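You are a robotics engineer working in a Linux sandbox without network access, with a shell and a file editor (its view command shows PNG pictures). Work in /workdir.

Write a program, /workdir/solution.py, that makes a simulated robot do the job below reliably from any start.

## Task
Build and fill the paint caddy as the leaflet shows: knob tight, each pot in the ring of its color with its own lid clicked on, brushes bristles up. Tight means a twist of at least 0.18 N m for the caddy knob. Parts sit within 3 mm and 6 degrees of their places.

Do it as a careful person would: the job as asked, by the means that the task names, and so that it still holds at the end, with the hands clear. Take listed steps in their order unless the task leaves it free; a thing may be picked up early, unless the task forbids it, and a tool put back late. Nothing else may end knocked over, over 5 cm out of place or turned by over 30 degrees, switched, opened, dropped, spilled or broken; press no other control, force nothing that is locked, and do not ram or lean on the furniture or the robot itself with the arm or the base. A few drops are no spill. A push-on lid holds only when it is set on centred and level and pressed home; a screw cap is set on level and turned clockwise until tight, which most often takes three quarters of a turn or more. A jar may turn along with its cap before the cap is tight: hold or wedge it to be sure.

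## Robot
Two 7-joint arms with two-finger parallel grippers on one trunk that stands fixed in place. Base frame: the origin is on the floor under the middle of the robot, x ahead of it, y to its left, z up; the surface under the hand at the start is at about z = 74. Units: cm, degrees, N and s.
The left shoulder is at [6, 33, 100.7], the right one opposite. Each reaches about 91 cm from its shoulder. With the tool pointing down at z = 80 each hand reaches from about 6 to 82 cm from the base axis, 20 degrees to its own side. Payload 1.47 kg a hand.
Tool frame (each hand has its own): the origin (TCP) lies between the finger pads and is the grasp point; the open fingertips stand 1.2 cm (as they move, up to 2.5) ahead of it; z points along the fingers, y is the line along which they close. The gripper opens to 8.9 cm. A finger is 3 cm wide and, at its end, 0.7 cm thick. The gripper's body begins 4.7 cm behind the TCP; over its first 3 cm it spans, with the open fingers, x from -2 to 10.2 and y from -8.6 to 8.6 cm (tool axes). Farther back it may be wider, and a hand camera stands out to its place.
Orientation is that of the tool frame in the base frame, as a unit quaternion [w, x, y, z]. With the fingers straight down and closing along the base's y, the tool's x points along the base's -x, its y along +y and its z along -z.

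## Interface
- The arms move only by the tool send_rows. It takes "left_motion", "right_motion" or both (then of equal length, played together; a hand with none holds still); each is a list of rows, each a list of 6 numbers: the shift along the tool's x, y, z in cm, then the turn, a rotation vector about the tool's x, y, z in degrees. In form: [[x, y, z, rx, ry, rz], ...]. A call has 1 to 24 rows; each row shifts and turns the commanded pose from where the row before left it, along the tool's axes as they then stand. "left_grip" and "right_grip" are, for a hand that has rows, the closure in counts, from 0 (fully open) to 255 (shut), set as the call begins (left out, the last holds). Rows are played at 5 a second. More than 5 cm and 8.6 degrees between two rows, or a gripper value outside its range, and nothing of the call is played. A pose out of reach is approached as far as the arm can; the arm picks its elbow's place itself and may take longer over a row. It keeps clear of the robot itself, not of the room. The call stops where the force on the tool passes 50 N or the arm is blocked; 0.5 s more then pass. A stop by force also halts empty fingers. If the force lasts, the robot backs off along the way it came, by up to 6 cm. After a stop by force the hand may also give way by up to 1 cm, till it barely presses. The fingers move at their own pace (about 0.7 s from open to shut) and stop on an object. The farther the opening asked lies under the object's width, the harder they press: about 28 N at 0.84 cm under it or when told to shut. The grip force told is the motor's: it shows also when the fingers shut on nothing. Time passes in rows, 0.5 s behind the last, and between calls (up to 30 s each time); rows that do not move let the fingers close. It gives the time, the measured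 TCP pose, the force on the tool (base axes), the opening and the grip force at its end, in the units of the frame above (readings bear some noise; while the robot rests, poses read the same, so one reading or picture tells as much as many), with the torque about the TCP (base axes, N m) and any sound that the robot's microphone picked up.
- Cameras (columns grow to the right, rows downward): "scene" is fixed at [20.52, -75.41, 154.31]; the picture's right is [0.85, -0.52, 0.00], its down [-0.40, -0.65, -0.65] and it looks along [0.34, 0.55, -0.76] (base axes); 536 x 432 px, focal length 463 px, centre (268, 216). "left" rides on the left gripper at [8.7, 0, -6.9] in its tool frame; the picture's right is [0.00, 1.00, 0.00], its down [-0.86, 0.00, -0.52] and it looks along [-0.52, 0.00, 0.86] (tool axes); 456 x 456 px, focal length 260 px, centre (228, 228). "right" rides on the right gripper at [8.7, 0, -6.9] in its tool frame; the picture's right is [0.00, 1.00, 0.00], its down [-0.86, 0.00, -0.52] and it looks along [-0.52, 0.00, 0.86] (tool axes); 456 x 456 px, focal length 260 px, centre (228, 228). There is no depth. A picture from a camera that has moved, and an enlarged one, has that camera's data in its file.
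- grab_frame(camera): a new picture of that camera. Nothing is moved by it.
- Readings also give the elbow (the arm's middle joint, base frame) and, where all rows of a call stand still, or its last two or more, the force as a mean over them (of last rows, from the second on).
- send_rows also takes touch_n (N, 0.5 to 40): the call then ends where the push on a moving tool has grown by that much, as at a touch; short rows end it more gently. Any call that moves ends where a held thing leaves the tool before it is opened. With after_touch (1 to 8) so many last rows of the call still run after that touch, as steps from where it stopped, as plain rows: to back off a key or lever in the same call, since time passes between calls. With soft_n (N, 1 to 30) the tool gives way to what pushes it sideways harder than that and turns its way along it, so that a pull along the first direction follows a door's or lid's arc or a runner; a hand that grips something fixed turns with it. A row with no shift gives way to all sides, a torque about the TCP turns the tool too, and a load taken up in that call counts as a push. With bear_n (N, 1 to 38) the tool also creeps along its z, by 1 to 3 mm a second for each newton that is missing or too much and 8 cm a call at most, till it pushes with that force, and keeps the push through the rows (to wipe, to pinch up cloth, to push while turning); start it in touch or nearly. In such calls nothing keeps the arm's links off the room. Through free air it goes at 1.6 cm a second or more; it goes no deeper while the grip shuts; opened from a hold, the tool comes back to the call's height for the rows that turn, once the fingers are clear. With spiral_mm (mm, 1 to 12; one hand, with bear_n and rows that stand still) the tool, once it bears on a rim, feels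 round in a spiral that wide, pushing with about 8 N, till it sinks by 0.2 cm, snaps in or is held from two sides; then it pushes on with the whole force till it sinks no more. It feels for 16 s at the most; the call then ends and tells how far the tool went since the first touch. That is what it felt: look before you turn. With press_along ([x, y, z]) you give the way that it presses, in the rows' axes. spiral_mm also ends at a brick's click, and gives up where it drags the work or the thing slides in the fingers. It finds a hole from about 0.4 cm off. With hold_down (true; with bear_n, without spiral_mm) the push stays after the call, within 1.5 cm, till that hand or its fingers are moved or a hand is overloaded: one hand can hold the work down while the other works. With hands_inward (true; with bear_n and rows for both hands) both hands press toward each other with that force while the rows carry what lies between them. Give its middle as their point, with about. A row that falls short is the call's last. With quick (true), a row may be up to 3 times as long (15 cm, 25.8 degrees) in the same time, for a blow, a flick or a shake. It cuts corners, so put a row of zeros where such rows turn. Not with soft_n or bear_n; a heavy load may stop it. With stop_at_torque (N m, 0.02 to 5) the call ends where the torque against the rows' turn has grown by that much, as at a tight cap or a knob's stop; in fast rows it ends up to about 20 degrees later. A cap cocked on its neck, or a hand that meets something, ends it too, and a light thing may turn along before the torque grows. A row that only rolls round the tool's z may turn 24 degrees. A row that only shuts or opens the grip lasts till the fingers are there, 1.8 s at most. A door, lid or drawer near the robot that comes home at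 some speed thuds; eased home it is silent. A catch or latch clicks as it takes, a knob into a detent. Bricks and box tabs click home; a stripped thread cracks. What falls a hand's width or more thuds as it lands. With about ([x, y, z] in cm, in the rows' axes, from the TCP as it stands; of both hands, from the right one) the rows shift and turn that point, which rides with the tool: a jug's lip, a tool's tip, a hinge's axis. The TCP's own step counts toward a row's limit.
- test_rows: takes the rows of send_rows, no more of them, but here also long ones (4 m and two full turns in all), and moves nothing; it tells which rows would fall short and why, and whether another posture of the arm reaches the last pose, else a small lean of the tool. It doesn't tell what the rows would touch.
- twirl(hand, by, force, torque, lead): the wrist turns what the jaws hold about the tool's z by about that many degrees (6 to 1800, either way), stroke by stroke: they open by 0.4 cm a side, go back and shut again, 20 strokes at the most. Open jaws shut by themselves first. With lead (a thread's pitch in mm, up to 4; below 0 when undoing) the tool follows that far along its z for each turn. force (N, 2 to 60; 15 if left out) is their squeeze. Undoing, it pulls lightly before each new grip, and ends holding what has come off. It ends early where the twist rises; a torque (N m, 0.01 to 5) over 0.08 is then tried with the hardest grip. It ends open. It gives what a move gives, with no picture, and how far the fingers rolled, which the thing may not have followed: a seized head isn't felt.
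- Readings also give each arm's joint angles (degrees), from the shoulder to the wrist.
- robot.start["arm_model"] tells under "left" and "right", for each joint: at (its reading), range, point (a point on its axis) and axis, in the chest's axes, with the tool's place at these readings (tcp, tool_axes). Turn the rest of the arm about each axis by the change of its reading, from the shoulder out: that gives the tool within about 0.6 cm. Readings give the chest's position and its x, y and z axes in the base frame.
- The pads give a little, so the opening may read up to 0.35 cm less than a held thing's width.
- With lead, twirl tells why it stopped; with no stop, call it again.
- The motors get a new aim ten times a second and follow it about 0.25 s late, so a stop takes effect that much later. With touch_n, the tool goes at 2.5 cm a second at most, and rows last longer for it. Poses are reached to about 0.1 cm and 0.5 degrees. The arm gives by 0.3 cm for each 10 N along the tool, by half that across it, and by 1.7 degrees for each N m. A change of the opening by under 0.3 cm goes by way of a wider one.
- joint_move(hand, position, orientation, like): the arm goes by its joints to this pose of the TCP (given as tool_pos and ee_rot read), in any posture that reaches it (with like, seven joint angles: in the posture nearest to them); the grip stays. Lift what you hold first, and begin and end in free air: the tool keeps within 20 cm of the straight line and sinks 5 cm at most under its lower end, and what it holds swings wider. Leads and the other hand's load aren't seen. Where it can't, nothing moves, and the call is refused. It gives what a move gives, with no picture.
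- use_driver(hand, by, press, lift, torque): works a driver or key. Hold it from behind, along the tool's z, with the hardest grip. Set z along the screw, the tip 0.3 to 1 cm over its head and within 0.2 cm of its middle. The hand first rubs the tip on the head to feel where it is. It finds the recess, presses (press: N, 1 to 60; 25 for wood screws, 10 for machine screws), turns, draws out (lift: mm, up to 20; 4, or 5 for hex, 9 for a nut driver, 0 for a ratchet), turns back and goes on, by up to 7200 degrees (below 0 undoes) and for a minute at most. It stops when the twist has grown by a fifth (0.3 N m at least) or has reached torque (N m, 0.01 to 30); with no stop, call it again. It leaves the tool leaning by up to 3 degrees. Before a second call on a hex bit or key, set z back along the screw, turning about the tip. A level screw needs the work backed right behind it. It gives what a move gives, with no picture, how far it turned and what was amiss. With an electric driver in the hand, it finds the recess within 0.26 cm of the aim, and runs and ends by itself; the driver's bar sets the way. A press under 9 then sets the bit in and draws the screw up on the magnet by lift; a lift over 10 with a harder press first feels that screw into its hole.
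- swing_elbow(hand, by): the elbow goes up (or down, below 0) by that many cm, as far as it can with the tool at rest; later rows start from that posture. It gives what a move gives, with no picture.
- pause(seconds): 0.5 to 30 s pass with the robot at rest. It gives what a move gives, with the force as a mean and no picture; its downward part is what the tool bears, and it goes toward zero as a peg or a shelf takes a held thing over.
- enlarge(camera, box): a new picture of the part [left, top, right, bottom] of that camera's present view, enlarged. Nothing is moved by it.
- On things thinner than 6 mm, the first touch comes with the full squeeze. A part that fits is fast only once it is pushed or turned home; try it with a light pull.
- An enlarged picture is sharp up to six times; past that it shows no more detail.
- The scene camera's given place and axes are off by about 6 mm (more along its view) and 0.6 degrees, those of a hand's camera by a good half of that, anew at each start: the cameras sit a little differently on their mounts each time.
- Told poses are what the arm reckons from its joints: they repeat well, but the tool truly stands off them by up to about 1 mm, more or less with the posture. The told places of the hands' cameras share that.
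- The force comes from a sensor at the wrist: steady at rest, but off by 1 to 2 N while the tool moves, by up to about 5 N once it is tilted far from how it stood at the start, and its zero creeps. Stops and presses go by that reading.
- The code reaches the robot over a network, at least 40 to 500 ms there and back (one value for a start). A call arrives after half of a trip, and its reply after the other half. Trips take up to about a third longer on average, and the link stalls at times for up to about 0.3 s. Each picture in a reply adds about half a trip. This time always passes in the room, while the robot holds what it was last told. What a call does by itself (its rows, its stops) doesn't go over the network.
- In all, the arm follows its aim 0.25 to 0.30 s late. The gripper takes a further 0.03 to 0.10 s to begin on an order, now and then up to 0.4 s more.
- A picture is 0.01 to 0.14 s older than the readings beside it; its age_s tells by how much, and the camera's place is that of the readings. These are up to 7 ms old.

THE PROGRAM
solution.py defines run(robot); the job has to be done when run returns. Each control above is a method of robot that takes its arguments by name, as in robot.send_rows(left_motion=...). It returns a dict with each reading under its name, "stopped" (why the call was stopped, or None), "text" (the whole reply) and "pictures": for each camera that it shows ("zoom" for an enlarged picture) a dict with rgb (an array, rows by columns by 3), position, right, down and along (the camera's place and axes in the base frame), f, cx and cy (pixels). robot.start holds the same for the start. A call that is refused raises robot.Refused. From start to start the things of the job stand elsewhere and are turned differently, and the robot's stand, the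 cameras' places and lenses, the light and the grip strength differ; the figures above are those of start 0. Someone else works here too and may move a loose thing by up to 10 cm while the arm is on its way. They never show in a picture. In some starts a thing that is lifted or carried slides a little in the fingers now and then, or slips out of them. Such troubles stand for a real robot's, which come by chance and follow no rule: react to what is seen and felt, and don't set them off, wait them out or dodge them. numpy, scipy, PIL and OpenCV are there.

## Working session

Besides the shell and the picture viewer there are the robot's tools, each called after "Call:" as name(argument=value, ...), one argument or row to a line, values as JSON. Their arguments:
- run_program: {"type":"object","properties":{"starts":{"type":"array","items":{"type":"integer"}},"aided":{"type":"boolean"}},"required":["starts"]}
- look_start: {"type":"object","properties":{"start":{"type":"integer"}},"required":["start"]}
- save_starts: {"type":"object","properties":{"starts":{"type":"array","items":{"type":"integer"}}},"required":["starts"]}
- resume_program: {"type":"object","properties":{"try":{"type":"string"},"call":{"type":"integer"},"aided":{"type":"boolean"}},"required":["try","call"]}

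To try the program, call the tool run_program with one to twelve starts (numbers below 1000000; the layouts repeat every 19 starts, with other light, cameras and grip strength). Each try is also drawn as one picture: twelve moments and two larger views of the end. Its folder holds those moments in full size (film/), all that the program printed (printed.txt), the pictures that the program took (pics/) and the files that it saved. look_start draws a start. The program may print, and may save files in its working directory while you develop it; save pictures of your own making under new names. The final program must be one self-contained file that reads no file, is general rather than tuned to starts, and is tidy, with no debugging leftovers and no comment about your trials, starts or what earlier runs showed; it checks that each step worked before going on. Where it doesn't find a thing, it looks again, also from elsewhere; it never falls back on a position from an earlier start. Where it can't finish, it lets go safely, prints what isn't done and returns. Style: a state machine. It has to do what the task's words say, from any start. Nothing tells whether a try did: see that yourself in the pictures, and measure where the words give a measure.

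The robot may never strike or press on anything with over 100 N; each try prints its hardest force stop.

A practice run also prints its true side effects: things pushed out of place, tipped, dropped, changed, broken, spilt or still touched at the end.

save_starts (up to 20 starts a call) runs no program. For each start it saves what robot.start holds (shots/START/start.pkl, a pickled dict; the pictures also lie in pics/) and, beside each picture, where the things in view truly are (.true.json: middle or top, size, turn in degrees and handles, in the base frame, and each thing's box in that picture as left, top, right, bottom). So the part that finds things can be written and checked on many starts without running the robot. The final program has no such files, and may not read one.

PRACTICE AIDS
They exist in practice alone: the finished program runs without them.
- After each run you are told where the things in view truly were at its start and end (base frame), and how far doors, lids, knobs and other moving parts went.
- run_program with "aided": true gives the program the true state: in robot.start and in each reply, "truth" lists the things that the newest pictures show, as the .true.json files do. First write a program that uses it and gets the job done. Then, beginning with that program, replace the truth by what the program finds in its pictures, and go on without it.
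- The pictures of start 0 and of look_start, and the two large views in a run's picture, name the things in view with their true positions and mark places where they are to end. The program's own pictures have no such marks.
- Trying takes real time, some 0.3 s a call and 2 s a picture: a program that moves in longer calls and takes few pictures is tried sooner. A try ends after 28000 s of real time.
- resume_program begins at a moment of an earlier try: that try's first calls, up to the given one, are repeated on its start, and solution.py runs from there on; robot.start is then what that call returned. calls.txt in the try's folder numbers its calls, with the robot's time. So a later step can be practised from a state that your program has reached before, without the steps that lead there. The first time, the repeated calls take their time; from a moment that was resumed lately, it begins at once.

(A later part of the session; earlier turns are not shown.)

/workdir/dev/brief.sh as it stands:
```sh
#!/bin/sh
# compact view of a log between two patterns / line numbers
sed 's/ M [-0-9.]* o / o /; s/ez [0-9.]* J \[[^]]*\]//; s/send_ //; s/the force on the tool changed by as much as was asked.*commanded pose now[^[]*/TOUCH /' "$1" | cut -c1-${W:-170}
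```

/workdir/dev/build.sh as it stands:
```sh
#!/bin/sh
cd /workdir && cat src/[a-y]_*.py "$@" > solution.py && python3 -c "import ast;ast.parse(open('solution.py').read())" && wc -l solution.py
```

View /tmp/a.png

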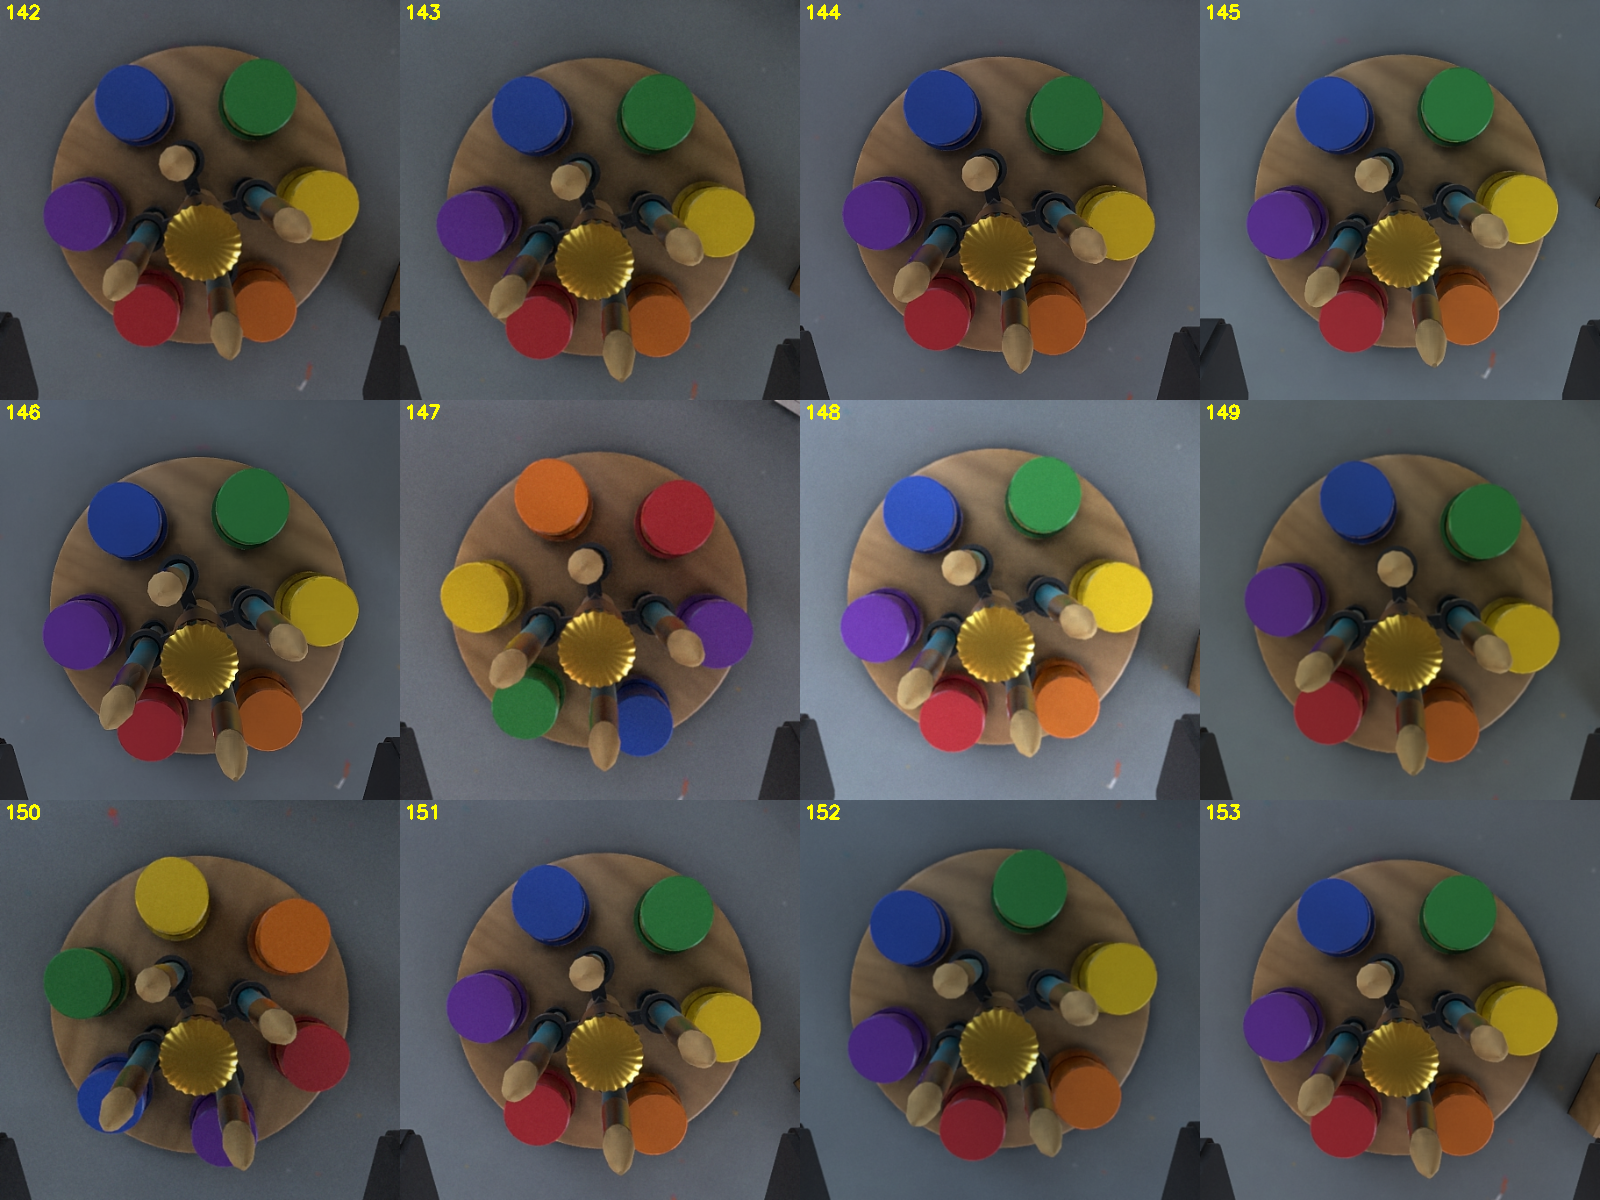

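```bash
cd /workdir && mkdir -p keep && mv solution_030_clean.py.bak keep/solution_030.py && sh dev/build.sh dev/z_debug.py
```

```text
2441 solution.py
```

Call:
run_program(
  starts=[154,155,156,157,158,159,160,161,162,163,164,165],
)

```text
start 154: the program ran to its end; ended at 1158 s after 600 calls; force stops 0; side effects: none; picture: runs/031_start154/film.png
truly, at the start (base frame, cm): caddy base middle [62.0, -12.0, 81.0], turned -90.0 degrees; red paint pot middle [77.3, 35.8, 75.9], turned -151.0 degrees; orange paint pot middle [56.1, 6.1, 75.9], turned -2.0 degrees; yellow paint pot middle [68.9, 10.4, 75.9], turned 12.0 degrees; green paint pot middle [72.3, 16.7, 75.9], turned 174.0 degrees; blue paint pot middle [44.0, -2.4, 75.9], turned 20.0 degrees; purple paint pot middle [66.5, 25.6, 75.9], turned -67.0 degrees; spacer tube middle [58.9, 22.6, 76.6], turned -151.0 degrees; brush holder middle [33.2, 21.7, 74.9], turned 58.0 degrees; carrying grip middle [40.0, 6.1, 76.0], turned 50.0 degrees; chubby brush middle [70.9, -30.2, 83.1], turned 95.0 degrees; chubby brush middle [71.3, -35.6, 83.1], turned 165.0 degrees; chubby brush middle [71.7, -41.1, 83.1], turned -125.0 degrees; chubby brush middle [72.2, -46.6, 83.1], turned -55.0 degrees; red pot lid middle [40.9, -50.4, 74.6], turned 146.0 degrees; orange pot lid middle [50.5, -50.3, 74.6], turned -15.0 degrees
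truly, at the end (base frame, cm): caddy base middle [62.0, -12.0, 81.0], turned -90.0 degrees; red paint pot middle [54.8, -11.9, 77.7], turned 179.0 degrees; orange paint pot middle [58.4, -18.3, 77.7], turned 59.0 degrees; green paint pot middle [69.4, -12.0, 77.7], turned 47.0 degrees; spacer tube middle [62.1, -12.0, 78.4], turned 140.0 degrees; brush holder middle [62.0, -12.0, 81.9], turned 90.0 degrees; carrying grip middle [62.1, -12.0, 84.8], turned 6.0 degrees; chubby brush middle [64.3, -9.7, 84.3], turned 90.0 degrees; chubby brush middle [64.4, -14.3, 84.3], turned 71.0 degrees; chubby brush middle [59.8, -9.8, 84.3], turned -130.0 degrees; chubby brush middle [59.8, -14.2, 84.3], turned 0.0 degrees; red pot lid middle [54.8, -11.9, 79.5], turned 175.0 degrees; orange pot lid middle [58.4, -18.3, 79.5], turned 98.0 degrees; yellow pot lid middle [65.7, -18.3, 79.5], turned -132.0 degrees; green pot lid middle [69.4, -12.0, 79.5], turned -82.0 degrees; blue pot lid middle [65.7, -5.7, 79.5], turned 107.0 degrees
The caddy is built and filled.

start 155: the program ran to its end; ended at 1215 s after 636 calls; force stops 0; side effects: none; picture: runs/031_start155/film.png
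truly, at the start (base frame, cm): caddy base middle [61.4, -12.8, 81.0], turned -85.0 degrees; red paint pot middle [42.3, 21.7, 75.9], turned -146.0 degrees; orange paint pot middle [66.3, 13.3, 75.9], turned 86.0 degrees; yellow paint pot middle [70.6, 26.1, 75.9], turned 99.0 degrees; green paint pot middle [48.6, 14.4, 75.9], turned -158.0 degrees; blue paint pot middle [68.2, 1.6, 75.9], turned 179.0 degrees; purple paint pot middle [53.8, 3.4, 75.9], turned 6.0 degrees; spacer tube middle [42.7, -12.4, 76.6], turned 9.0 degrees; brush holder middle [76.5, 11.1, 74.9], turned -156.0 degrees; carrying grip middle [80.9, 19.1, 76.0], turned -57.0 degrees; chubby brush middle [71.8, -38.7, 83.1], turned 84.0 degrees; chubby brush middle [71.2, -44.2, 83.1], turned 154.0 degrees; chubby brush middle [70.7, -49.7, 83.1], turned -136.0 degrees; chubby brush middle [70.1, -55.1, 83.1], turned -66.0 degrees; red pot lid middle [62.8, -40.6, 74.6], turned -151.0 degrees; orange pot lid middle [39.6, -51.7, 74.6], turned -154.0 degrees
truly, at the end (base frame, cm): caddy base middle [61.4, -12.8, 81.0], turned -85.0 degrees; red paint pot middle [54.2, -13.5, 77.7], turned 107.0 degrees; orange paint pot middle [58.4, -19.4, 77.7], turned 115.0 degrees; yellow paint pot middle [65.6, -18.8, 77.7], turned 92.0 degrees; green paint pot middle [68.7, -12.2, 77.7], turned 133.0 degrees; purple paint pot middle [57.2, -6.9, 77.7], turned 48.0 degrees; spacer tube middle [61.4, -12.9, 78.4], turned -95.0 degrees; brush holder middle [61.4, -12.9, 81.9], turned 95.0 degrees; carrying grip middle [61.5, -12.8, 84.8], turned -97.0 degrees; chubby brush middle [63.4, -10.4, 84.3], turned 95.0 degrees; chubby brush middle [63.8, -14.9, 84.3], turned 76.0 degrees; chubby brush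 middle [59.0, -10.8, 84.3], turned -124.0 degrees; chubby brush middle [59.4, -15.2, 84.3], turned 5.0 degrees; red pot lid middle [54.2, -13.5, 79.5], turned -79.0 degrees; orange pot lid middle [58.4, -19.4, 79.5], turned -14.0 degrees; yellow pot lid middle [65.6, -18.8, 79.5], turned -139.0 degrees
Trouble: the right hand did not get where it was sent (stopped in row 7 (right hand): the held thing left the tool; the commanded pose is now the measured one)
Trouble: the right hand did not get where it was sent (stopped in row 9 (right hand): the held thing left the tool; the commanded pose is now the measured one)
The caddy is built and filled.

start 156: the program ran to its end; ended at 1063 s after 574 calls; force stops 0; side effects: none; picture: runs/031_start156/film.png
truly, at the start (base frame, cm): caddy base middle [57.0, 3.0, 81.0], turned -90.0 degrees; red paint pot middle [54.2, 19.9, 75.9], turned 28.0 degrees; orange paint pot middle [51.2, 41.3, 75.9], turned -146.0 degrees; yellow paint pot middle [63.1, 34.0, 75.9], turned 179.0 degrees; green paint pot middle [33.1, 33.0, 75.9], turned 127.0 degrees; blue paint pot middle [42.0, 24.5, 75.9], turned -92.0 degrees; purple paint pot middle [61.4, 26.8, 75.9], turned -89.0 degrees; spacer tube middle [67.2, 44.1, 76.6], turned -176.0 degrees; brush holder middle [83.7, 30.4, 74.9], turned -141.0 degrees; carrying grip middle [42.3, 11.4, 76.0], turned -141.0 degrees; chubby brush middle [64.7, -16.2, 83.1], turned 94.0 degrees; chubby brush middle [65.2, -21.7, 83.1], turned 164.0 degrees; chubby brush middle [65.6, -27.1, 83.1], turned -126.0 degrees; chubby brush middle [66.0, -32.6, 83.1], turned -56.0 degrees; red pot lid middle [72.4, -0.5, 74.6], turned -24.0 degrees; orange pot lid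 middle [74.7, -30.8, 74.6], turned 48.0 degrees
truly, at the end (base frame, cm): caddy base middle [57.0, 3.0, 81.0], turned -90.0 degrees; red paint pot middle [49.7, 3.0, 77.7], turned 14.0 degrees; orange paint pot middle [53.3, -3.3, 77.7], turned 124.0 degrees; yellow paint pot middle [60.7, -3.3, 77.7], turned 118.0 degrees; green paint pot middle [64.4, 3.1, 77.7], turned 157.0 degrees; blue paint pot middle [60.7, 9.4, 77.7], turned -18.0 degrees; purple paint pot middle [53.4, 9.3, 77.7], turned -179.0 degrees; spacer tube middle [57.0, 3.0, 78.4], turned 155.0 degrees; brush holder middle [57.0, 3.0, 81.9], turned -180.0 degrees; carrying grip middle [57.1, 3.0, 84.8], turned -140.0 degrees; chubby brush middle [59.3, 5.3, 84.3], turned 90.0 degrees; chubby brush middle [59.3, 0.7, 84.3], turned 71.0 degrees; chubby brush middle [54.8, 5.3, 84.3], turned -129.0 degrees; chubby brush middle [54.8, 0.8, 84.3], turned -7.0 degrees; red pot lid middle [49.7, 3.0, 79.5], turned -17.0 degrees; orange pot lid middle [53.3, -3.3, 79.5], turned 131.0 degrees
Trouble: the fingers did not close on the blue pot
The caddy is built and filled.

start 157: the program ran to its end; ended at 1088 s after 545 calls; force stops 0; side effects: none; picture: runs/031_start157/film.png
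truly, at the start (base frame, cm): caddy base middle [62.2, 0.8, 81.0], turned 5.0 degrees; red paint pot middle [61.8, 20.8, 75.9], turned -101.0 degrees; orange paint pot middle [38.4, 12.4, 75.9], turned -64.0 degrees; yellow paint pot middle [68.0, 16.2, 75.9], turned 14.0 degrees; green paint pot middle [53.6, 16.4, 75.9], turned 175.0 degrees; blue paint pot middle [29.8, 16.7, 75.9], turned -178.0 degrees; purple paint pot middle [61.7, 27.1, 75.9], turned 123.0 degrees; spacer tube middle [76.9, 34.4, 76.6], turned -90.0 degrees; brush holder middle [58.0, 43.3, 74.9], turned -80.0 degrees; carrying grip middle [45.4, 5.8, 76.0], turned -118.0 degrees; chubby brush middle [65.3, -18.1, 83.1], turned 92.0 degrees; chubby brush middle [65.5, -23.6, 83.1], turned 162.0 degrees; chubby brush middle [65.7, -29.1, 83.1], turned -128.0 degrees; chubby brush middle [65.9, -34.6, 83.1], turned -58.0 degrees; red pot lid middle [53.2, -15.3, 74.6], turned 92.0 degrees; orange pot lid middle [54.6, -22.3, 74.6], turned -169.0 degrees
truly, at the end (base frame, cm): caddy base middle [62.2, 0.8, 81.0], turned 5.0 degrees; orange paint pot middle [68.8, -2.3, 77.7], turned -105.0 degrees; yellow paint pot middle [68.2, 4.9, 77.7], turned 19.0 degrees; blue paint pot middle [55.6, 3.9, 77.7], turned 126.0 degrees; purple paint pot middle [56.3, -3.4, 77.7], turned 121.0 degrees; spacer tube middle [62.1, 0.9, 78.4], turned -116.0 degrees; brush holder middle [62.2, 0.8, 81.9], turned -85.0 degrees; carrying grip middle [62.2, 0.8, 84.8], turned -89.0 degrees; chubby brush middle [64.3, 3.3, 84.3], turned 80.0 degrees; chubby brush middle [64.7, -1.3, 84.3], turned 60.0 degrees; chubby brush middle [59.7, 2.7, 84.3], turned -125.0 degrees; chubby brush middle [60.1, -1.6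, 84.3], turned -3.0 degrees; red pot lid middle [62.8, -6.5, 79.5], turned 141.0 degrees; orange pot lid middle [68.8, -2.3, 79.5], turned 143.0 degrees; yellow pot lid middle [68.2, 4.9, 79.5], turned 49.0 degrees; green pot lid middle [61.6, 8.1, 79.5], turned -177.0 degrees
The caddy is built and filled.

start 158: the program ran to its end; ended at 1410 s after 590 calls; force stops 0; side effects: none; picture: runs/031_start158/film.png
truly, at the start (base frame, cm): caddy base middle [60.2, -11.1, 81.0], turned -82.0 degrees; red paint pot middle [53.9, 5.4, 75.9], turned -41.0 degrees; orange paint pot middle [79.2, 18.0, 75.9], turned 134.0 degrees; yellow paint pot middle [51.6, 28.3, 75.9], turned -7.0 degrees; green paint pot middle [48.3, 13.4, 75.9], turned -76.0 degrees; blue paint pot middle [64.6, 31.3, 75.9], turned 88.0 degrees; purple paint pot middle [40.0, 25.8, 75.9], turned 157.0 degrees; spacer tube middle [39.7, -13.2, 76.6], turned 113.0 degrees; brush holder middle [39.2, 11.7, 74.9], turned -147.0 degrees; carrying grip middle [57.2, 24.6, 76.0], turned 87.0 degrees; chubby brush middle [64.0, -27.4, 83.1], turned 88.0 degrees; chubby brush middle [63.8, -32.9, 83.1], turned 158.0 degrees; chubby brush middle [63.6, -38.4, 83.1], turned -132.0 degrees; chubby brush middle [63.4, -43.9, 83.1], turned -62.0 degrees; red pot lid middle [42.4, -24.3, 74.6], turned -77.0 degrees; orange pot lid middle [75.6, -43.5, 74.6], turned -59.0 degrees
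truly, at the end (base frame, cm): caddy base middle [60.2, -11.1, 81.0], turned -82.0 degrees; red paint pot middle [53.1, -12.1, 77.7], turned -41.0 degrees; orange paint pot middle [57.6, -17.8, 77.7], turned 141.0 degrees; yellow paint pot middle [64.8, -16.7, 77.7], turned 9.0 degrees; green paint pot middle [67.5, -10.0, 77.7], turned -83.0 degrees; blue paint pot middle [63.0, -4.3, 77.7], turned 21.0 degrees; purple paint pot middle [55.7, -5.3, 77.7], turned -112.0 degrees; spacer tube middle [60.3, -11.0, 78.4], turned 162.0 degrees; brush holder middle [60.2, -11.0, 81.9], turned -81.0 degrees; carrying grip middle [60.2, -11.1, 84.8], turned 58.0 degrees; chubby brush middle [62.0, -8.5, 84.3], turned 99.0 degrees; chubby brush middle [62.9, -13.0, 84.3], turned 79.0 degrees; chubby brush middle [57.7, -9.2, 84.3], turned -121.0 degrees; chubby brush middle [58.3, -13.6, 84.3], turned 1.0 degrees; red pot lid middle [53.1, -12.1, 79.5], turned -114.0 degrees; orange pot lid middle [57.6, -17.8, 79.5], turned 130.0 degrees
The caddy is built and filled.

start 159: the program ran to its end; ended at 1440 s after 629 calls; force stops 0; side effects: none; picture: runs/031_start159/film.png
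truly, at the start (base frame, cm): caddy base middle [60.8, 1.7, 81.0], turned -87.0 degrees; red paint pot middle [63.4, 51.9, 75.9], turned -102.0 degrees; orange paint pot middle [45.0, 36.7, 75.9], turned -150.0 degrees; yellow paint pot middle [51.8, 43.2, 75.9], turned -127.0 degrees; green paint pot middle [59.7, 24.0, 75.9], turned -17.0 degrees; blue paint pot middle [44.1, 6.7, 75.9], turned -36.0 degrees; purple paint pot middle [40.3, 18.4, 75.9], turned -151.0 degrees; spacer tube middle [49.2, 26.1, 76.6], turned 81.0 degrees; brush holder middle [71.3, 18.9, 74.9], turned -106.0 degrees; carrying grip middle [67.7, 27.6, 76.0], turned -51.0 degrees; chubby brush middle [63.3, -17.1, 83.1], turned 91.0 degrees; chubby brush middle [63.4, -22.6, 83.1], turned 161.0 degrees; chubby brush middle [63.5, -28.1, 83.1], turned -129.0 degrees; chubby brush middle [63.6, -33.6, 83.1], turned -59.0 degrees; red pot lid middle [41.1, -31.9, 74.6], turned 29.0 degrees; orange pot lid middle [79.3, -35.1, 74.6], turned -54.0 degrees
truly, at the end (base frame, cm): caddy base middle [60.8, 1.8, 81.0], turned -87.0 degrees; red paint pot middle [53.5, 1.4, 77.7], turned -37.0 degrees; orange paint pot middle [57.5, -4.7, 77.7], turned 114.0 degrees; yellow paint pot middle [64.8, -4.3, 77.7], turned 123.0 degrees; green paint pot middle [68.1, 2.1, 77.7], turned 23.0 degrees; blue paint pot middle [64.1, 8.3, 77.7], turned -70.0 degrees; purple paint pot middle [56.8, 7.9, 77.7], turned -66.0 degrees; spacer tube middle [60.7, 1.7, 78.4], turned 62.0 degrees; brush holder middle [60.8, 1.7, 81.9], turned -177.0 degrees; carrying grip middle [60.8, 1.7, 84.8], turned -50.0 degrees; chubby brush middle [63.0, 4.2, 84.3], turned 78.0 degrees; chubby brush middle [63.2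, -0.5, 84.3], turned 74.0 degrees; chubby brush middle [58.5, 3.8, 84.3], turned -134.0 degrees; chubby brush middle [58.7, -0.5, 84.3], turned -12.0 degrees; red pot lid middle [53.5, 1.4, 79.5], turned 166.0 degrees; orange pot lid middle [57.5, -4.7, 79.5], turned 2.0 degrees
Trouble: the left hand did not get where it was sent (stopped in row 24 (left hand): the held thing left the tool; the commanded pose is now the measured one)
Trouble: the right hand did not get where it was sent (stopped in row 10 (right hand): the held thing left the tool; the commanded pose is now the measured one)
The caddy is built and filled.

start 160: the program ran to its end; ended at 1240 s after 654 calls; force stops 0; side effects: none; picture: runs/031_start160/film.png
truly, at the start (base frame, cm): caddy base middle [62.0, 3.0, 81.0], turned -90.0 degrees; red paint pot middle [70.8, 36.4, 75.9], turned 163.0 degrees; orange paint pot middle [58.3, 29.0, 75.9], turned -101.0 degrees; yellow paint pot middle [60.9, 18.2, 75.9], turned -129.0 degrees; green paint pot middle [73.6, 47.1, 75.9], turned -121.0 degrees; blue paint pot middle [57.8, 35.5, 75.9], turned -39.0 degrees; purple paint pot middle [41.2, 26.7, 75.9], turned -143.0 degrees; spacer tube middle [35.3, 34.4, 76.6], turned 74.0 degrees; brush holder middle [51.7, 44.8, 74.9], turned 21.0 degrees; carrying grip middle [71.5, 29.1, 76.0], turned 49.0 degrees; chubby brush middle [68.8, -14.2, 83.1], turned 90.0 degrees; chubby brush middle [68.8, -19.8, 83.1], turned 160.0 degrees; chubby brush middle [68.9, -25.3, 83.1], turned -130.0 degrees; chubby brush middle [68.9, -30.8, 83.1], turned -60.0 degrees; red pot lid middle [54.7, -22.5, 74.6], turned 55.0 degrees; orange pot lid middle [42.6, -11.6, 74.6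], turned -173.0 degrees
truly, at the end (base frame, cm): caddy base middle [62.0, 3.0, 81.0], turned -90.0 degrees; red paint pot middle [54.7, 3.0, 77.7], turned 133.0 degrees; orange paint pot middle [58.4, -3.3, 77.7], turned -176.0 degrees; yellow paint pot middle [65.7, -3.3, 77.7], turned -174.0 degrees; green paint pot middle [69.3, 2.9, 77.7], turned -167.0 degrees; blue paint pot middle [65.7, 9.3, 77.7], turned -62.0 degrees; purple paint pot middle [58.4, 9.3, 77.7], turned -61.0 degrees; spacer tube middle [62.0, 3.0, 78.4], turned -153.0 degrees; brush holder middle [62.0, 3.0, 81.9], turned -90.0 degrees; carrying grip middle [62.0, 2.9, 84.8], turned -114.0 degrees; chubby brush middle [64.3, 5.3, 84.3], turned 78.0 degrees; chubby brush middle [64.3, 0.7, 84.3], turned 57.0 degrees; chubby brush middle [59.8, 5.2, 84.3], turned 127.0 degrees; chubby brush middle [59.8, 0.7, 84.3], turned -21.0 degrees; red pot lid middle [54.7, 3.0, 79.5], turned 70.0 degrees; orange pot lid middle [58.4, -3.3, 79.5], turned -113.0 degrees
Trouble: the brown carrying grip keeps sliding in the fingers
The caddy is built and filled.

start 161: the program ran to its end; ended at 1068 s after 535 calls; force stops 0; side effects: none; picture: runs/031_start161/film.png
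truly, at the start (base frame, cm): caddy base middle [57.0, -7.0, 81.0], turned -90.0 degrees; red paint pot middle [59.4, 17.5, 75.9], turned 140.0 degrees; orange paint pot middle [78.5, 19.5, 75.9], turned 4.0 degrees; yellow paint pot middle [61.2, 8.0, 75.9], turned -115.0 degrees; green paint pot middle [80.2, 31.7, 75.9], turned -142.0 degrees; blue paint pot middle [34.4, 6.8, 75.9], turned 167.0 degrees; purple paint pot middle [37.1, 22.7, 75.9], turned -89.0 degrees; spacer tube middle [73.3, 4.4, 76.6], turned 73.0 degrees; brush holder middle [68.5, 32.1, 74.9], turned -101.0 degrees; carrying grip middle [48.8, 31.6, 76.0], turned 29.0 degrees; chubby brush middle [58.3, -25.3, 83.1], turned 102.0 degrees; chubby brush middle [59.4, -30.7, 83.1], turned 172.0 degrees; chubby brush middle [60.5, -36.1, 83.1], turned -118.0 degrees; chubby brush middle [61.7, -41.5, 83.1], turned -48.0 degrees; red pot lid middle [46.9, -43.0, 74.6], turned -157.0 degrees; orange pot lid middle [48.2, -26.3, 74.6], turned -135.0 degrees
truly, at the end (base frame, cm): caddy base middle [57.0, -7.0, 81.0], turned -90.0 degrees; red paint pot middle [49.7, -6.9, 77.7], turned 125.0 degrees; orange paint pot middle [53.4, -13.2, 77.7], turned 34.0 degrees; yellow paint pot middle [60.7, -13.3, 77.7], turned -85.0 degrees; green paint pot middle [64.4, -6.9, 77.7], turned 90.0 degrees; blue paint pot middle [60.7, -0.6, 77.7], turned -126.0 degrees; purple paint pot middle [53.4, -0.6, 77.7], turned -74.0 degrees; spacer tube middle [57.0, -7.0, 78.4], turned -2.0 degrees; brush holder middle [57.0, -7.0, 81.9], turned -180.0 degrees; carrying grip middle [57.0, -7.0, 84.8], turned 19.0 degrees; chubby brush middle [59.3, -4.7, 84.3], turned 91.0 degrees; chubby brush middle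 [59.3, -9.3, 84.3], turned 176.0 degrees; chubby brush middle [54.8, -4.7, 84.3], turned -128.0 degrees; chubby brush middle [54.8, -9.2, 84.3], turned 7.0 degrees; red pot lid middle [49.7, -6.9, 79.5], turned -113.0 degrees; orange pot lid middle [53.4, -13.2, 79.5], turned -76.0 degrees
The caddy is built and filled.

start 162: the program ran to its end; ended at 1122 s after 569 calls; force stops 0; side effects: none; picture: runs/031_start162/film.png
truly, at the start (base frame, cm): caddy base middle [58.4, -7.9, 81.0], turned -93.0 degrees; red paint pot middle [45.0, 7.6, 75.9], turned -34.0 degrees; orange paint pot middle [38.2, 2.5, 75.9], turned -138.0 degrees; yellow paint pot middle [63.9, 10.1, 75.9], turned 67.0 degrees; green paint pot middle [67.1, 28.4, 75.9], turned -55.0 degrees; blue paint pot middle [53.0, 27.1, 75.9], turned 122.0 degrees; purple paint pot middle [59.6, 35.0, 75.9], turned -59.0 degrees; spacer tube middle [40.1, 16.9, 76.6], turned 69.0 degrees; brush holder middle [62.1, 20.8, 74.9], turned 178.0 degrees; carrying grip middle [40.2, 36.6, 76.0], turned 56.0 degrees; chubby brush middle [62.1, -25.6, 83.1], turned 95.0 degrees; chubby brush middle [62.5, -31.1, 83.1], turned 165.0 degrees; chubby brush middle [63.0, -36.6, 83.1], turned -125.0 degrees; chubby brush middle [63.4, -42.1, 83.1], turned -55.0 degrees; red pot lid middle [36.2, -31.3, 74.6], turned -105.0 degrees; orange pot lid middle [71.2, -26.3, 74.6], turned -60.0 degrees
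truly, at the end (base frame, cm): caddy base middle [58.3, -7.9, 81.0], turned -93.0 degrees; red paint pot middle [51.1, -7.5, 77.7], turned -52.0 degrees; orange paint pot middle [54.4, -14.0, 77.7], turned -89.0 degrees; green paint pot middle [65.7, -8.3, 77.7], turned -81.0 degrees; blue paint pot middle [62.4, -1.8, 77.7], turned 49.0 degrees; purple paint pot middle [55.1, -1.3, 77.7], turned -158.0 degrees; spacer tube middle [58.4, -7.9, 78.4], turned 43.0 degrees; brush holder middle [58.4, -7.9, 81.9], turned 86.0 degrees; carrying grip middle [58.4, -7.8, 84.8], turned 82.0 degrees; chubby brush middle [60.8, -5.8, 84.3], turned 86.0 degrees; chubby brush middle [60.5, -10.3, 84.3], turned 67.0 degrees; chubby brush middle [56.2, -5.6, 84.3], turned -133.0 degrees; chubby brush middle [56.0, -9.9, 84.3], turned -4.0 degrees; red pot lid middle [51.1, -7.5, 79.5], turned 27.0 degrees; orange pot lid middle [54.4, -14.0, 79.5], turned 19.0 degrees; yellow pot lid middle [61.7, -14.4, 79.5], turned 121.0 degrees
The caddy is built and filled.

start 163: the program ran to its end; ended at 1177 s after 552 calls; force stops 0; side effects: none; picture: runs/031_start163/film.png
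truly, at the start (base frame, cm): caddy base middle [61.6, 1.0, 81.0], turned -91.0 degrees; red paint pot middle [75.9, 6.8, 75.9], turned -23.0 degrees; orange paint pot middle [75.3, 18.7, 75.9], turned 122.0 degrees; yellow paint pot middle [66.3, 35.1, 75.9], turned 57.0 degrees; green paint pot middle [86.7, 25.9, 75.9], turned 67.0 degrees; blue paint pot middle [37.8, 0.3, 75.9], turned 47.0 degrees; purple paint pot middle [43.4, 21.1, 75.9], turned -51.0 degrees; spacer tube middle [44.6, 1.6, 76.6], turned 158.0 degrees; brush holder middle [58.6, 25.3, 74.9], turned -168.0 degrees; carrying grip middle [77.4, -8.7, 76.0], turned -135.0 degrees; chubby brush middle [70.0, -19.7, 83.1], turned 90.0 degrees; chubby brush middle [70.0, -25.2, 83.1], turned 160.0 degrees; chubby brush middle [70.0, -30.7, 83.1], turned -130.0 degrees; chubby brush middle [70.0, -36.2, 83.1], turned -60.0 degrees; red pot lid middle [66.5, -44.3, 74.6], turned -130.0 degrees; orange pot lid middle [74.1, -43.4, 74.6], turned 76.0 degrees
truly, at the end (base frame, cm): caddy base middle [61.6, 1.0, 81.0], turned -91.0 degrees; red paint pot middle [54.4, 1.1, 77.7], turned -47.0 degrees; orange paint pot middle [58.0, -5.3, 77.7], turned 146.0 degrees; yellow paint pot middle [65.3, -5.3, 77.7], turned 27.0 degrees; green paint pot middle [69.0, 0.9, 77.7], turned -24.0 degrees; blue paint pot middle [65.4, 7.3, 77.7], turned 18.0 degrees; purple paint pot middle [58.1, 7.3, 77.7], turned 61.0 degrees; spacer tube middle [61.7, 1.0, 78.4], turned 165.0 degrees; brush holder middle [61.6, 1.0, 81.9], turned 89.0 degrees; carrying grip middle [61.7, 1.0, 84.8], turned -90.0 degrees; chubby brush middle [64.0, 3.3, 84.3], turned 75.0 degrees; chubby brush middle [63.9, -1.4, 84.3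], turned 70.0 degrees; chubby brush middle [59.5, 3.3, 84.3], turned -138.0 degrees; chubby brush middle [59.4, -1.2, 84.3], turned -15.0 degrees; red pot lid middle [54.4, 1.1, 79.5], turned -138.0 degrees; orange pot lid middle [58.0, -5.3, 79.5], turned -172.0 degrees
The caddy is built and filled.

start 164: the program ran to its end; ended at 1002 s after 534 calls; force stops 0; side effects: none; picture: runs/031_start164/film.png
truly, at the start (base frame, cm): caddy base middle [56.9, -9.2, 81.0], turned -91.0 degrees; red paint pot middle [47.6, 18.3, 75.9], turned -129.0 degrees; orange paint pot middle [42.3, 30.5, 75.9], turned -148.0 degrees; yellow paint pot middle [42.4, -2.1, 75.9], turned 15.0 degrees; green paint pot middle [55.3, 10.9, 75.9], turned 82.0 degrees; blue paint pot middle [30.6, 7.2, 75.9], turned 121.0 degrees; purple paint pot middle [61.5, 15.9, 75.9], turned 70.0 degrees; spacer tube middle [49.3, 9.9, 76.6], turned 66.0 degrees; brush holder middle [71.4, 19.7, 74.9], turned -70.0 degrees; carrying grip middle [69.3, 28.1, 76.0], turned 58.0 degrees; chubby brush middle [65.6, -24.5, 83.1], turned 92.0 degrees; chubby brush middle [65.8, -30.0, 83.1], turned 162.0 degrees; chubby brush middle [65.9, -35.5, 83.1], turned -128.0 degrees; chubby brush middle [66.1, -41.0, 83.1], turned -58.0 degrees; red pot lid middle [52.0, -25.0, 74.6], turned 39.0 degrees; orange pot lid middle [34.0, -32.9, 74.6], turned 131.0 degrees
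truly, at the end (base frame, cm): caddy base middle [56.9, -9.2, 81.0], turned -91.0 degrees; red paint pot middle [49.6, -9.0, 77.7], turned -138.0 degrees; orange paint pot middle [53.2, -15.4, 77.7], turned 75.0 degrees; yellow paint pot middle [60.4, -15.6, 77.7], turned 59.0 degrees; green paint pot middle [64.2, -9.3, 77.7], turned 95.0 degrees; blue paint pot middle [60.7, -2.9, 77.7], turned 157.0 degrees; purple paint pot middle [53.4, -2.7, 77.7], turned 54.0 degrees; spacer tube middle [56.8, -9.1, 78.4], turned 63.0 degrees; brush holder middle [56.9, -9.2, 81.9], turned 179.0 degrees; carrying grip middle [56.9, -9.2, 84.8], turned 22.0 degrees; chubby brush middle [59.3, -6.9, 84.3], turned 89.0 degrees; chubby brush middle [59.1, -11.5, 84.3], turned 69.0 degrees; chubby brush middle [54.7, -6.9, 84.3], turned -130.0 degrees; chubby brush middle [54.6, -11.4, 84.4], turned -8.0 degrees; red pot lid middle [49.6, -9.0, 79.5], turned 45.0 degrees; orange pot lid middle [53.2, -15.4, 79.5], turned 39.0 degrees
The caddy is built and filled.

start 165: the program ran to its end; ended at 1259 s after 588 calls; force stops 0; side effects: none; picture: runs/031_start165/film.png
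truly, at the start (base frame, cm): caddy base middle [55.3, -10.2, 81.0], turned -89.0 degrees; red paint pot middle [70.1, 4.6, 75.9], turned -67.0 degrees; orange paint pot middle [55.4, 22.2, 75.9], turned 51.0 degrees; yellow paint pot middle [57.7, 36.2, 75.9], turned 49.0 degrees; green paint pot middle [80.1, 28.3, 75.9], turned 128.0 degrees; blue paint pot middle [54.0, 5.0, 75.9], turned -78.0 degrees; purple paint pot middle [55.2, 13.8, 75.9], turned -150.0 degrees; spacer tube middle [66.9, 21.4, 76.6], turned 174.0 degrees; brush holder middle [38.2, 16.3, 74.9], turned -68.0 degrees; carrying grip middle [40.7, 29.4, 76.0], turned -90.0 degrees; chubby brush middle [66.0, -28.4, 83.1], turned 91.0 degrees; chubby brush middle [66.1, -33.9, 83.1], turned 161.0 degrees; chubby brush middle [66.3, -39.4, 83.1], turned -129.0 degrees; chubby brush middle [66.4, -44.9, 83.1], turned -59.0 degrees; red pot lid middle [46.1, -50.1, 74.6], turned -157.0 degrees; orange pot lid middle [50.2, -41.8, 74.6], turned 39.0 degrees
truly, at the end (base frame, cm): caddy base middle [55.3, -10.2, 81.0], turned -89.0 degrees; red paint pot middle [48.1, -10.3, 77.7], turned -74.0 degrees; orange paint pot middle [51.8, -16.5, 77.7], turned -16.0 degrees; yellow paint pot middle [59.1, -16.4, 77.7], turned 35.0 degrees; green paint pot middle [62.7, -10.1, 77.7], turned 2.0 degrees; blue paint pot middle [59.0, -3.8, 77.7], turned -114.0 degrees; purple paint pot middle [51.6, -3.9, 77.7], turned 137.0 degrees; spacer tube middle [55.3, -10.2, 78.4], turned 151.0 degrees; brush holder middle [55.4, -10.2, 81.9], turned 0.0 degrees; carrying grip middle [55.4, -10.2, 84.8], turned 0.0 degrees; chubby brush middle [57.6, -7.8, 84.3], turned 91.0 degrees; chubby brush middle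 [57.6, -12.5, 84.3], turned 71.0 degrees; chubby brush middle [53.1, -7.9, 84.3], turned -129.0 degrees; chubby brush middle [53.1, -12.4, 84.3], turned 1.0 degrees; red pot lid middle [48.1, -10.3, 79.5], turned -104.0 degrees; orange pot lid middle [51.8, -16.5, 79.5], turned 137.0 degrees
The caddy is built and filled.
```

```bash
cd /workdir; for s in $(seq 154 165); do f=runs/031_start$s/log.txt; echo "$s snaps $(grep -c 'heard: snap' $f) press $(grep -c ' PRESS' $f) jams $(grep -c 'INSERT' $f) $(grep twirl $f | tail -1 | sed 's/.*J \[[^]]*\]//' | cut -c1-150)"; done; grep -h twirl runs/031_start154/log.txt | cut -c1-330; OMP_NUM_THREADS=1 python3 dev/c1.py 0.35 runs/031_start*; cat dev/ev.sh
```

```text
154 snaps 6 press 0 jams 22  the twist at the wrist rose to the torque asked for ['fingers rolled: 183.0', 'strokes: 4']
155 snaps 6 press 0 jams 22  the twist at the wrist rose to the torque asked for ['fingers rolled: 207.0', 'strokes: 4']
156 snaps 6 press 0 jams 22  the twist at the wrist rose to the torque asked for ['fingers rolled: 203.0', 'strokes: 4']
157 snaps 6 press 0 jams 20  the twist at the wrist rose to the torque asked for ['fingers rolled: 363.0', 'strokes: 5']
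158 snaps 6 press 0 jams 23  the twist at the wrist rose to the torque asked for ['fingers rolled: 207.0', 'strokes: 4']
159 snaps 6 press 0 jams 23  the twist at the wrist rose to the torque asked for ['fingers rolled: 362.0', 'strokes: 5']
160 snaps 6 press 0 jams 27  the twist at the wrist rose to the torque asked for ['fingers rolled: 363.0', 'strokes: 5']
161 snaps 6 press 0 jams 20  the twist at the wrist rose to the torque asked for ['fingers rolled: 208.0', 'strokes: 4']
162 snaps 6 press 0 jams 21  the twist at the wrist rose to the torque asked for ['fingers rolled: 207.0', 'strokes: 4']
163 snaps 6 press 0 jams 20  the twist at the wrist rose to the torque asked for ['fingers rolled: 363.0', 'strokes: 5']
164 snaps 6 press 0 jams 20  the twist at the wrist rose to the torque asked for ['fingers rolled: 215.0', 'strokes: 4']
165 snaps 6 press 0 jams 22  the twist at the wrist rose to the torque asked for ['fingers rolled: 206.0', 'strokes: 4']
 396.4    #183 twirl r 0 {'by': 1800, 'lead': 1.0, 'torque': 0.25} p [61.95, -12.02, 90.65] F [-0.2, -0.1, -0.2] M -0.01 o 4.4 ez 123.69 J [39, 30, -23, 89, 13, 64, 175]  ['fingers rolled: 1100.0', 'strokes: 7']
 456.3    #184 twirl r 0 {'by': 900, 'lead': 1.0, 'torque': 0.25} p [62.03, -11.97, 90.39] F [-0.4, 0.2, -0.2] M 0.0 o 4.4 ez 123.92 J [35, 29, -19, 90, 10, 63, 157]  ['fingers rolled: 880.0', 'strokes: 6']
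 488.5    #185 twirl r 0 {'by': 900, 'lead': 1.0, 'torque': 0.25} p [62.04, -11.96, 90.3] F [0.0, 0.2, -0.2] M -0.01 o 4.4 ez 124.0 J [14, 28, 7, 90, -4, 63, 6] the twist at the wrist rose to the torque asked for ['fingers rolled: 183.0', 'strokes: 4']
252 [0.58 0.64 0.65 0.73 0.84]
#!/bin/sh
grep -n "TROUBLE\|INJECT\|  found\|GIVE UP\|  plan .*\(tilt [1-9]\|table\)\|fallen \[.*None\|OFFER\| RAKE\| PRESS\|UNSCREW\|FIND_BASE\|Error" /workdir/runs/$1/log.txt | sed "s/ | .*//; s/'middle', //; s/'axis', //; s/array//g; s/np\.\(True\|False\)_/\1/g; s/ cpu.*//" | cut -c1-${W:-160}
```

```bash
cd /workdir && n=$(grep -n "TROUBLE" runs/031_start160/log.txt | head -1 | cut -d: -f1); sed -n "$((n-62)),$((n+8))p" runs/031_start160/log.txt > /tmp/l.txt; W=175 sh dev/brief.sh /tmp/l.txt | grep -v "fit BASE"; echo; n=$(grep -n "TROUBLE" runs/031_start156/log.txt | head -1 | cut -d: -f1); sed -n "$((n-16)),$((n+3))p" runs/031_start156/log.txt > /tmp/l.txt; W=175 sh dev/brief.sh /tmp/l.txt
```

```text
 193.3    #104 l 3  p [62.14, 3.09, 92.83] F [0.0, -0.6, -0.2] o 2.27   
 193.3       hold: pic#105 s 0.71/0.72/0.71/0.71/0.71 origin in tool [0.05 0.01 4.08] change [-0.  0.  0.] turn [0. 0. 0.] True
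 193.3 INSERT black brush holder
 195.2    #107 l 3  p [62.13, 3.08, 92.86] F [-0.3, -0.9, -0.4] o 2.27   
 200.7    #108 l 24 {'touch_n': 6} p [62.1, 3.04, 87.29] F [-0.1, -1.2, 0.1] o 2.27   
 203.9    #109 l 13 {'touch_n': 6} p [62.09, 3.1, 84.94] F [-0.4, -0.9, 0.6] o 2.27  stopped in row 13 (left hand): TOUCH 
 203.9 RELEASE black brush holder
 205.0    #110 l 1 {'left_grip': 160} p [62.09, 3.1, 84.93] F [-0.6, -0.7, 0.5] o 3.36   
 206.7    #111 l 5  p [62.11, 3.09, 92.31] F [0.0, -0.8, 0.1] o 3.36   
 206.7 CHECK black brush holder
 206.7       fit HOLDER pic#113 s0.75 v0.94 at [62.25  3.03 80.97] shift [-0.01  0.01 -0.  ] turn [0.08 0.03 0.01] tilt 0.1
 206.7 CHOOSE black brush holder
 206.7   plan brown carrying grip left cost 1.6 lean 0 at [71.87 29.   74.  ] tilt 0 yaw 0 -> (-15, 0) base cpu 0.4
 206.7 APPROACH brown carrying grip
 212.5    #114 l 21 {'left_grip': 132} p [71.71, 29.02, 85.28] F [-0.8, -1.2, 0.1] o 4.23   
 213.6    #115 swing l 0 {'by': 25} p [71.72, 29.03, 85.31] F [-0.2, -1.1, 0.3] o 4.23   
 213.6       fit GRIP pic#116 s0.87 v1.00 at [71.68 29.05 73.99] shift [ 0.05 -0.01 -0.01] turn [0. 0. 0.] tilt 0.0
 213.6 GRASP brown carrying grip
 215.8    #117 l 4  p [71.57, 29.02, 81.44] F [-0.5, -1.1, -0.2] o 4.23   
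 215.8       fit GRIP pic#118 s0.84 v1.00 at [71.66 29.08 73.91] shift [-0.02  0.03 -0.09] turn [0. 0. 0.] tilt 0.0
 217.2    #119 l 3  p [71.64, 29.08, 81.45] F [-0.7, -1.1, 0.2] o 4.23   
 219.5    #120 l 4 {'touch_n': 5} p [71.48, 29.06, 78.21] F [0.0, -1.0, 0.1] o 4.23   
 220.8    #121 l 1 {'left_grip': 255} p [71.5, 29.07, 78.21] F [-0.4, -0.6, 1.7] o 2.69   
 220.8 LIFT brown carrying grip
 222.0    #122 l 3  p [71.49, 29.06, 80.67] F [-0.1, -1.1, -0.1] o 2.69   
 222.0       hold: pic#123 s 0.86 origin in tool [-0.01  0.    4.41] change [-0.01  0.    0.13] turn [0.12 0.   0.  ] True
 222.0 CARRY brown carrying grip
 227.8    #124 l 24  p [62.19, 3.04, 94.82] F [0.1, -1.2, 0.3] o 2.69   
 227.8 ALIGN brown carrying grip
 227.8       hold: pic#125 s 0.80/0.80/0.80/0.80/0.80 origin in tool [-0.01  0.    4.41] change [ 0.  0. -0.] turn [-0. -0.  0.] True
 229.8    #127 l 3  p [62.04, 3.01, 93.23] F [-0.2, -0.7, -0.4] o 2.69   
 229.8       hold: pic#128 s 0.80/0.80/0.80/0.80/0.80 origin in tool [-0.01  0.    4.41] change [-0.  0.  0.] turn [-0. -0. -0.] True
 229.8 INSERT brown carrying grip
 231.8    #130 l 3  p [62.17, 3.05, 93.15] F [0.1, -1.0, -0.1] o 2.69   
 236.5    #131 l 24 {'touch_n': 6} p [62.06, 3.04, 90.54] F [-0.1, -1.0, 0.0] o 2.69  stopped in row 20 (left hand): TOUCH 
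 237.9    #132 l 4  p [62.13, 2.98, 94.77] F [0.0, -1.0, 0.0] o 2.69   
 237.9 ALIGN brown carrying grip
 237.9       hold: pic#133 s 0.69/0.68/0.69/0.81/0.81 origin in tool [-0.05  0.    4.38] change [-0.04 -0.   -0.04] turn [-0.01 -1.89  0.  ] True
 239.8    #135 l 3  p [62.01, 3.06, 93.23] F [-0.2, -0.9, -0.3] o 2.69   
 239.8       hold: pic#136 s 0.80/0.80/0.80/0.80/0.80 origin in tool [-0.05  0.    4.38] change [-0. -0.  0.] turn [ 0.  0. -0.] True
 239.8 INSERT brown carrying grip
 241.8    #138 l 3  p [62.04, 3.07, 93.11] F [-0.5, -1.0, -0.5] o 2.69   
 246.5    #139 l 24 {'touch_n': 6} p [62.05, 3.01, 90.36] F [0.0, -0.9, -1.4] o 2.69  stopped in row 20 (left hand): TOUCH 
 248.0    #140 l 4  p [61.98, 3.02, 94.92] F [0.1, -0.9, -0.1] o 2.69   
 248.0 ALIGN brown carrying grip
 248.0       hold: pic#141 s 0.63/0.63/0.63/0.79/0.76 origin in tool [-0.15 -0.    4.37] change [-0.1  -0.   -0.01] turn [ 0.02 -2.35  0.01] True
 249.9    #143 l 3  p [61.97, 3.04, 93.18] F [-0.2, -0.6, 0.2] o 2.69   
 249.9       hold: pic#144 s 0.77/0.77/0.77/0.77/0.77 origin in tool [-0.15 -0.    4.37] change [-0. -0.  0.] turn [ 0.  0. -0.] True
 249.9 INSERT brown carrying grip
 251.8    #146 l 3  p [62.12, 3.05, 93.19] F [-0.3, -0.9, -0.1] o 2.69   
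 256.5    #147 l 24 {'touch_n': 6} p [62.15, 2.95, 90.6] F [0.0, -0.9, -0.1] o 2.62  stopped in row 20 (left hand): TOUCH 
 257.9    #148 l 4  p [62.11, 2.97, 94.8] F [-0.3, -1.0, 0.0] o 2.62   
 257.9 ALIGN brown carrying grip
 257.9       hold: pic#149 s 0.49/0.43/0.52/0.71/0.71 origin in tool [-0.39 -0.    4.31] change [-0.24  0.   -0.05] turn [ 0.16 -5.58  0.01] True
 257.9 TROUBLE the brown carrying grip keeps sliding in the fingers | : [0.0, 0.4, -0.6] | right_mean force: [0.06, 0.36, -0.67] | right_moment: [-0.06, 0.01, 0.01] | right_op
 257.9   scene pic 150
 257.9 RECOVER brown carrying grip
 259.9    #151 l 3  p [62.11, 2.97, 94.79] F [-0.5, -1.1, -0.1] o 2.62   
 259.9 CARRY brown carrying grip
 265.5    #152 l 24  p [36.9, 0.31, 80.81] F [0.0, -0.6, -0.1] o 2.62   
 265.5 ALIGN brown carrying grip
 265.5       hold: pic#153 s 0.83/0.82/0.83/0.83/0.83 origin in tool [-0.39 -0.    4.31] change [-0. -0.  0.] turn [ 0. -0. -0.] True
 265.5 INSERT brown carrying grip

 489.6 CHECK yellow pot
 489.6       fit BASE pic#208 s0.85 v0.63 at [56.87  3.09 73.98] shift [-0.02  0.01 -0.02] turn [-0.02  0.01  0.01] tilt 0.0
 489.6       fit POT pic#209 s0.93 v0.79 at [60.49 -3.21 75.81] shift [-0.03  0.02  0.03] turn [ 0.02 -0.05 -0.  ] tilt 0.1
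 489.6 CHOOSE yellow pot
 489.6   plan blue pot left cost 2.5 lean -10 at [41.72 24.57 74.  ] tilt 0 yaw -15 -> (37, 0) base cpu 0.9
 489.6 APPROACH blue pot
 497.4    #210 l 24 {'left_grip': 106} p [42.12, 24.33, 87.51] F [0.3, 0.0, 0.1] o 5.23   
 498.6    #211 l 3 {'left_grip': 106} p [42.11, 24.33, 85.36] F [0.0, 0.0, 0.0] o 5.23   
 498.6       fit POT pic#212 s0.96 v1.00 at [41.82 24.57 74.01] shift [-0.01  0.    0.01] turn [0. 0. 0.] tilt 0.0
 498.6 GRASP blue pot
 500.4    #213 l 4  p [42.34, 24.43, 81.34] F [0.3, 0.3, 0.0] o 5.23   
 500.4       fit POT pic#214 s0.90 v1.00 at [41.84 24.55 74.  ] shift [ 0.02 -0.01  0.  ] turn [0. 0. 0.] tilt 0.0
 501.9    #215 l 3  p [42.33, 24.42, 81.34] F [0.3, 0.0, 0.1] o 5.23   
 504.1    #216 l 3 {'touch_n': 5} p [42.35, 24.4, 78.44] F [0.1, 0.2, -0.2] o 5.23   
 505.3    #217 l 1 {'left_grip': 255} p [42.35, 24.42, 78.45] F [0.3, 0.1, -0.3] o 0.0   
 506.6    #218 l 1 {'left_grip': 105} p [42.35, 24.42, 78.45] F [0.0, 0.1, 0.0] o 5.21   
 506.6 TROUBLE the fingers did not close on the blue pot | force: [0.4, 0.0, -0.2] | right_mean force: [0.2, -0.04, -0.21] | right_moment: [0.0, 0.04, 0.0] | right_opening: 8.
 506.6   scene pic 219
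 506.6 RECOVER blue pot
 508.0    #220 l 3  p [42.35, 24.42, 78.45] F [0.4, 0.1, 0.1] o 5.21   
```

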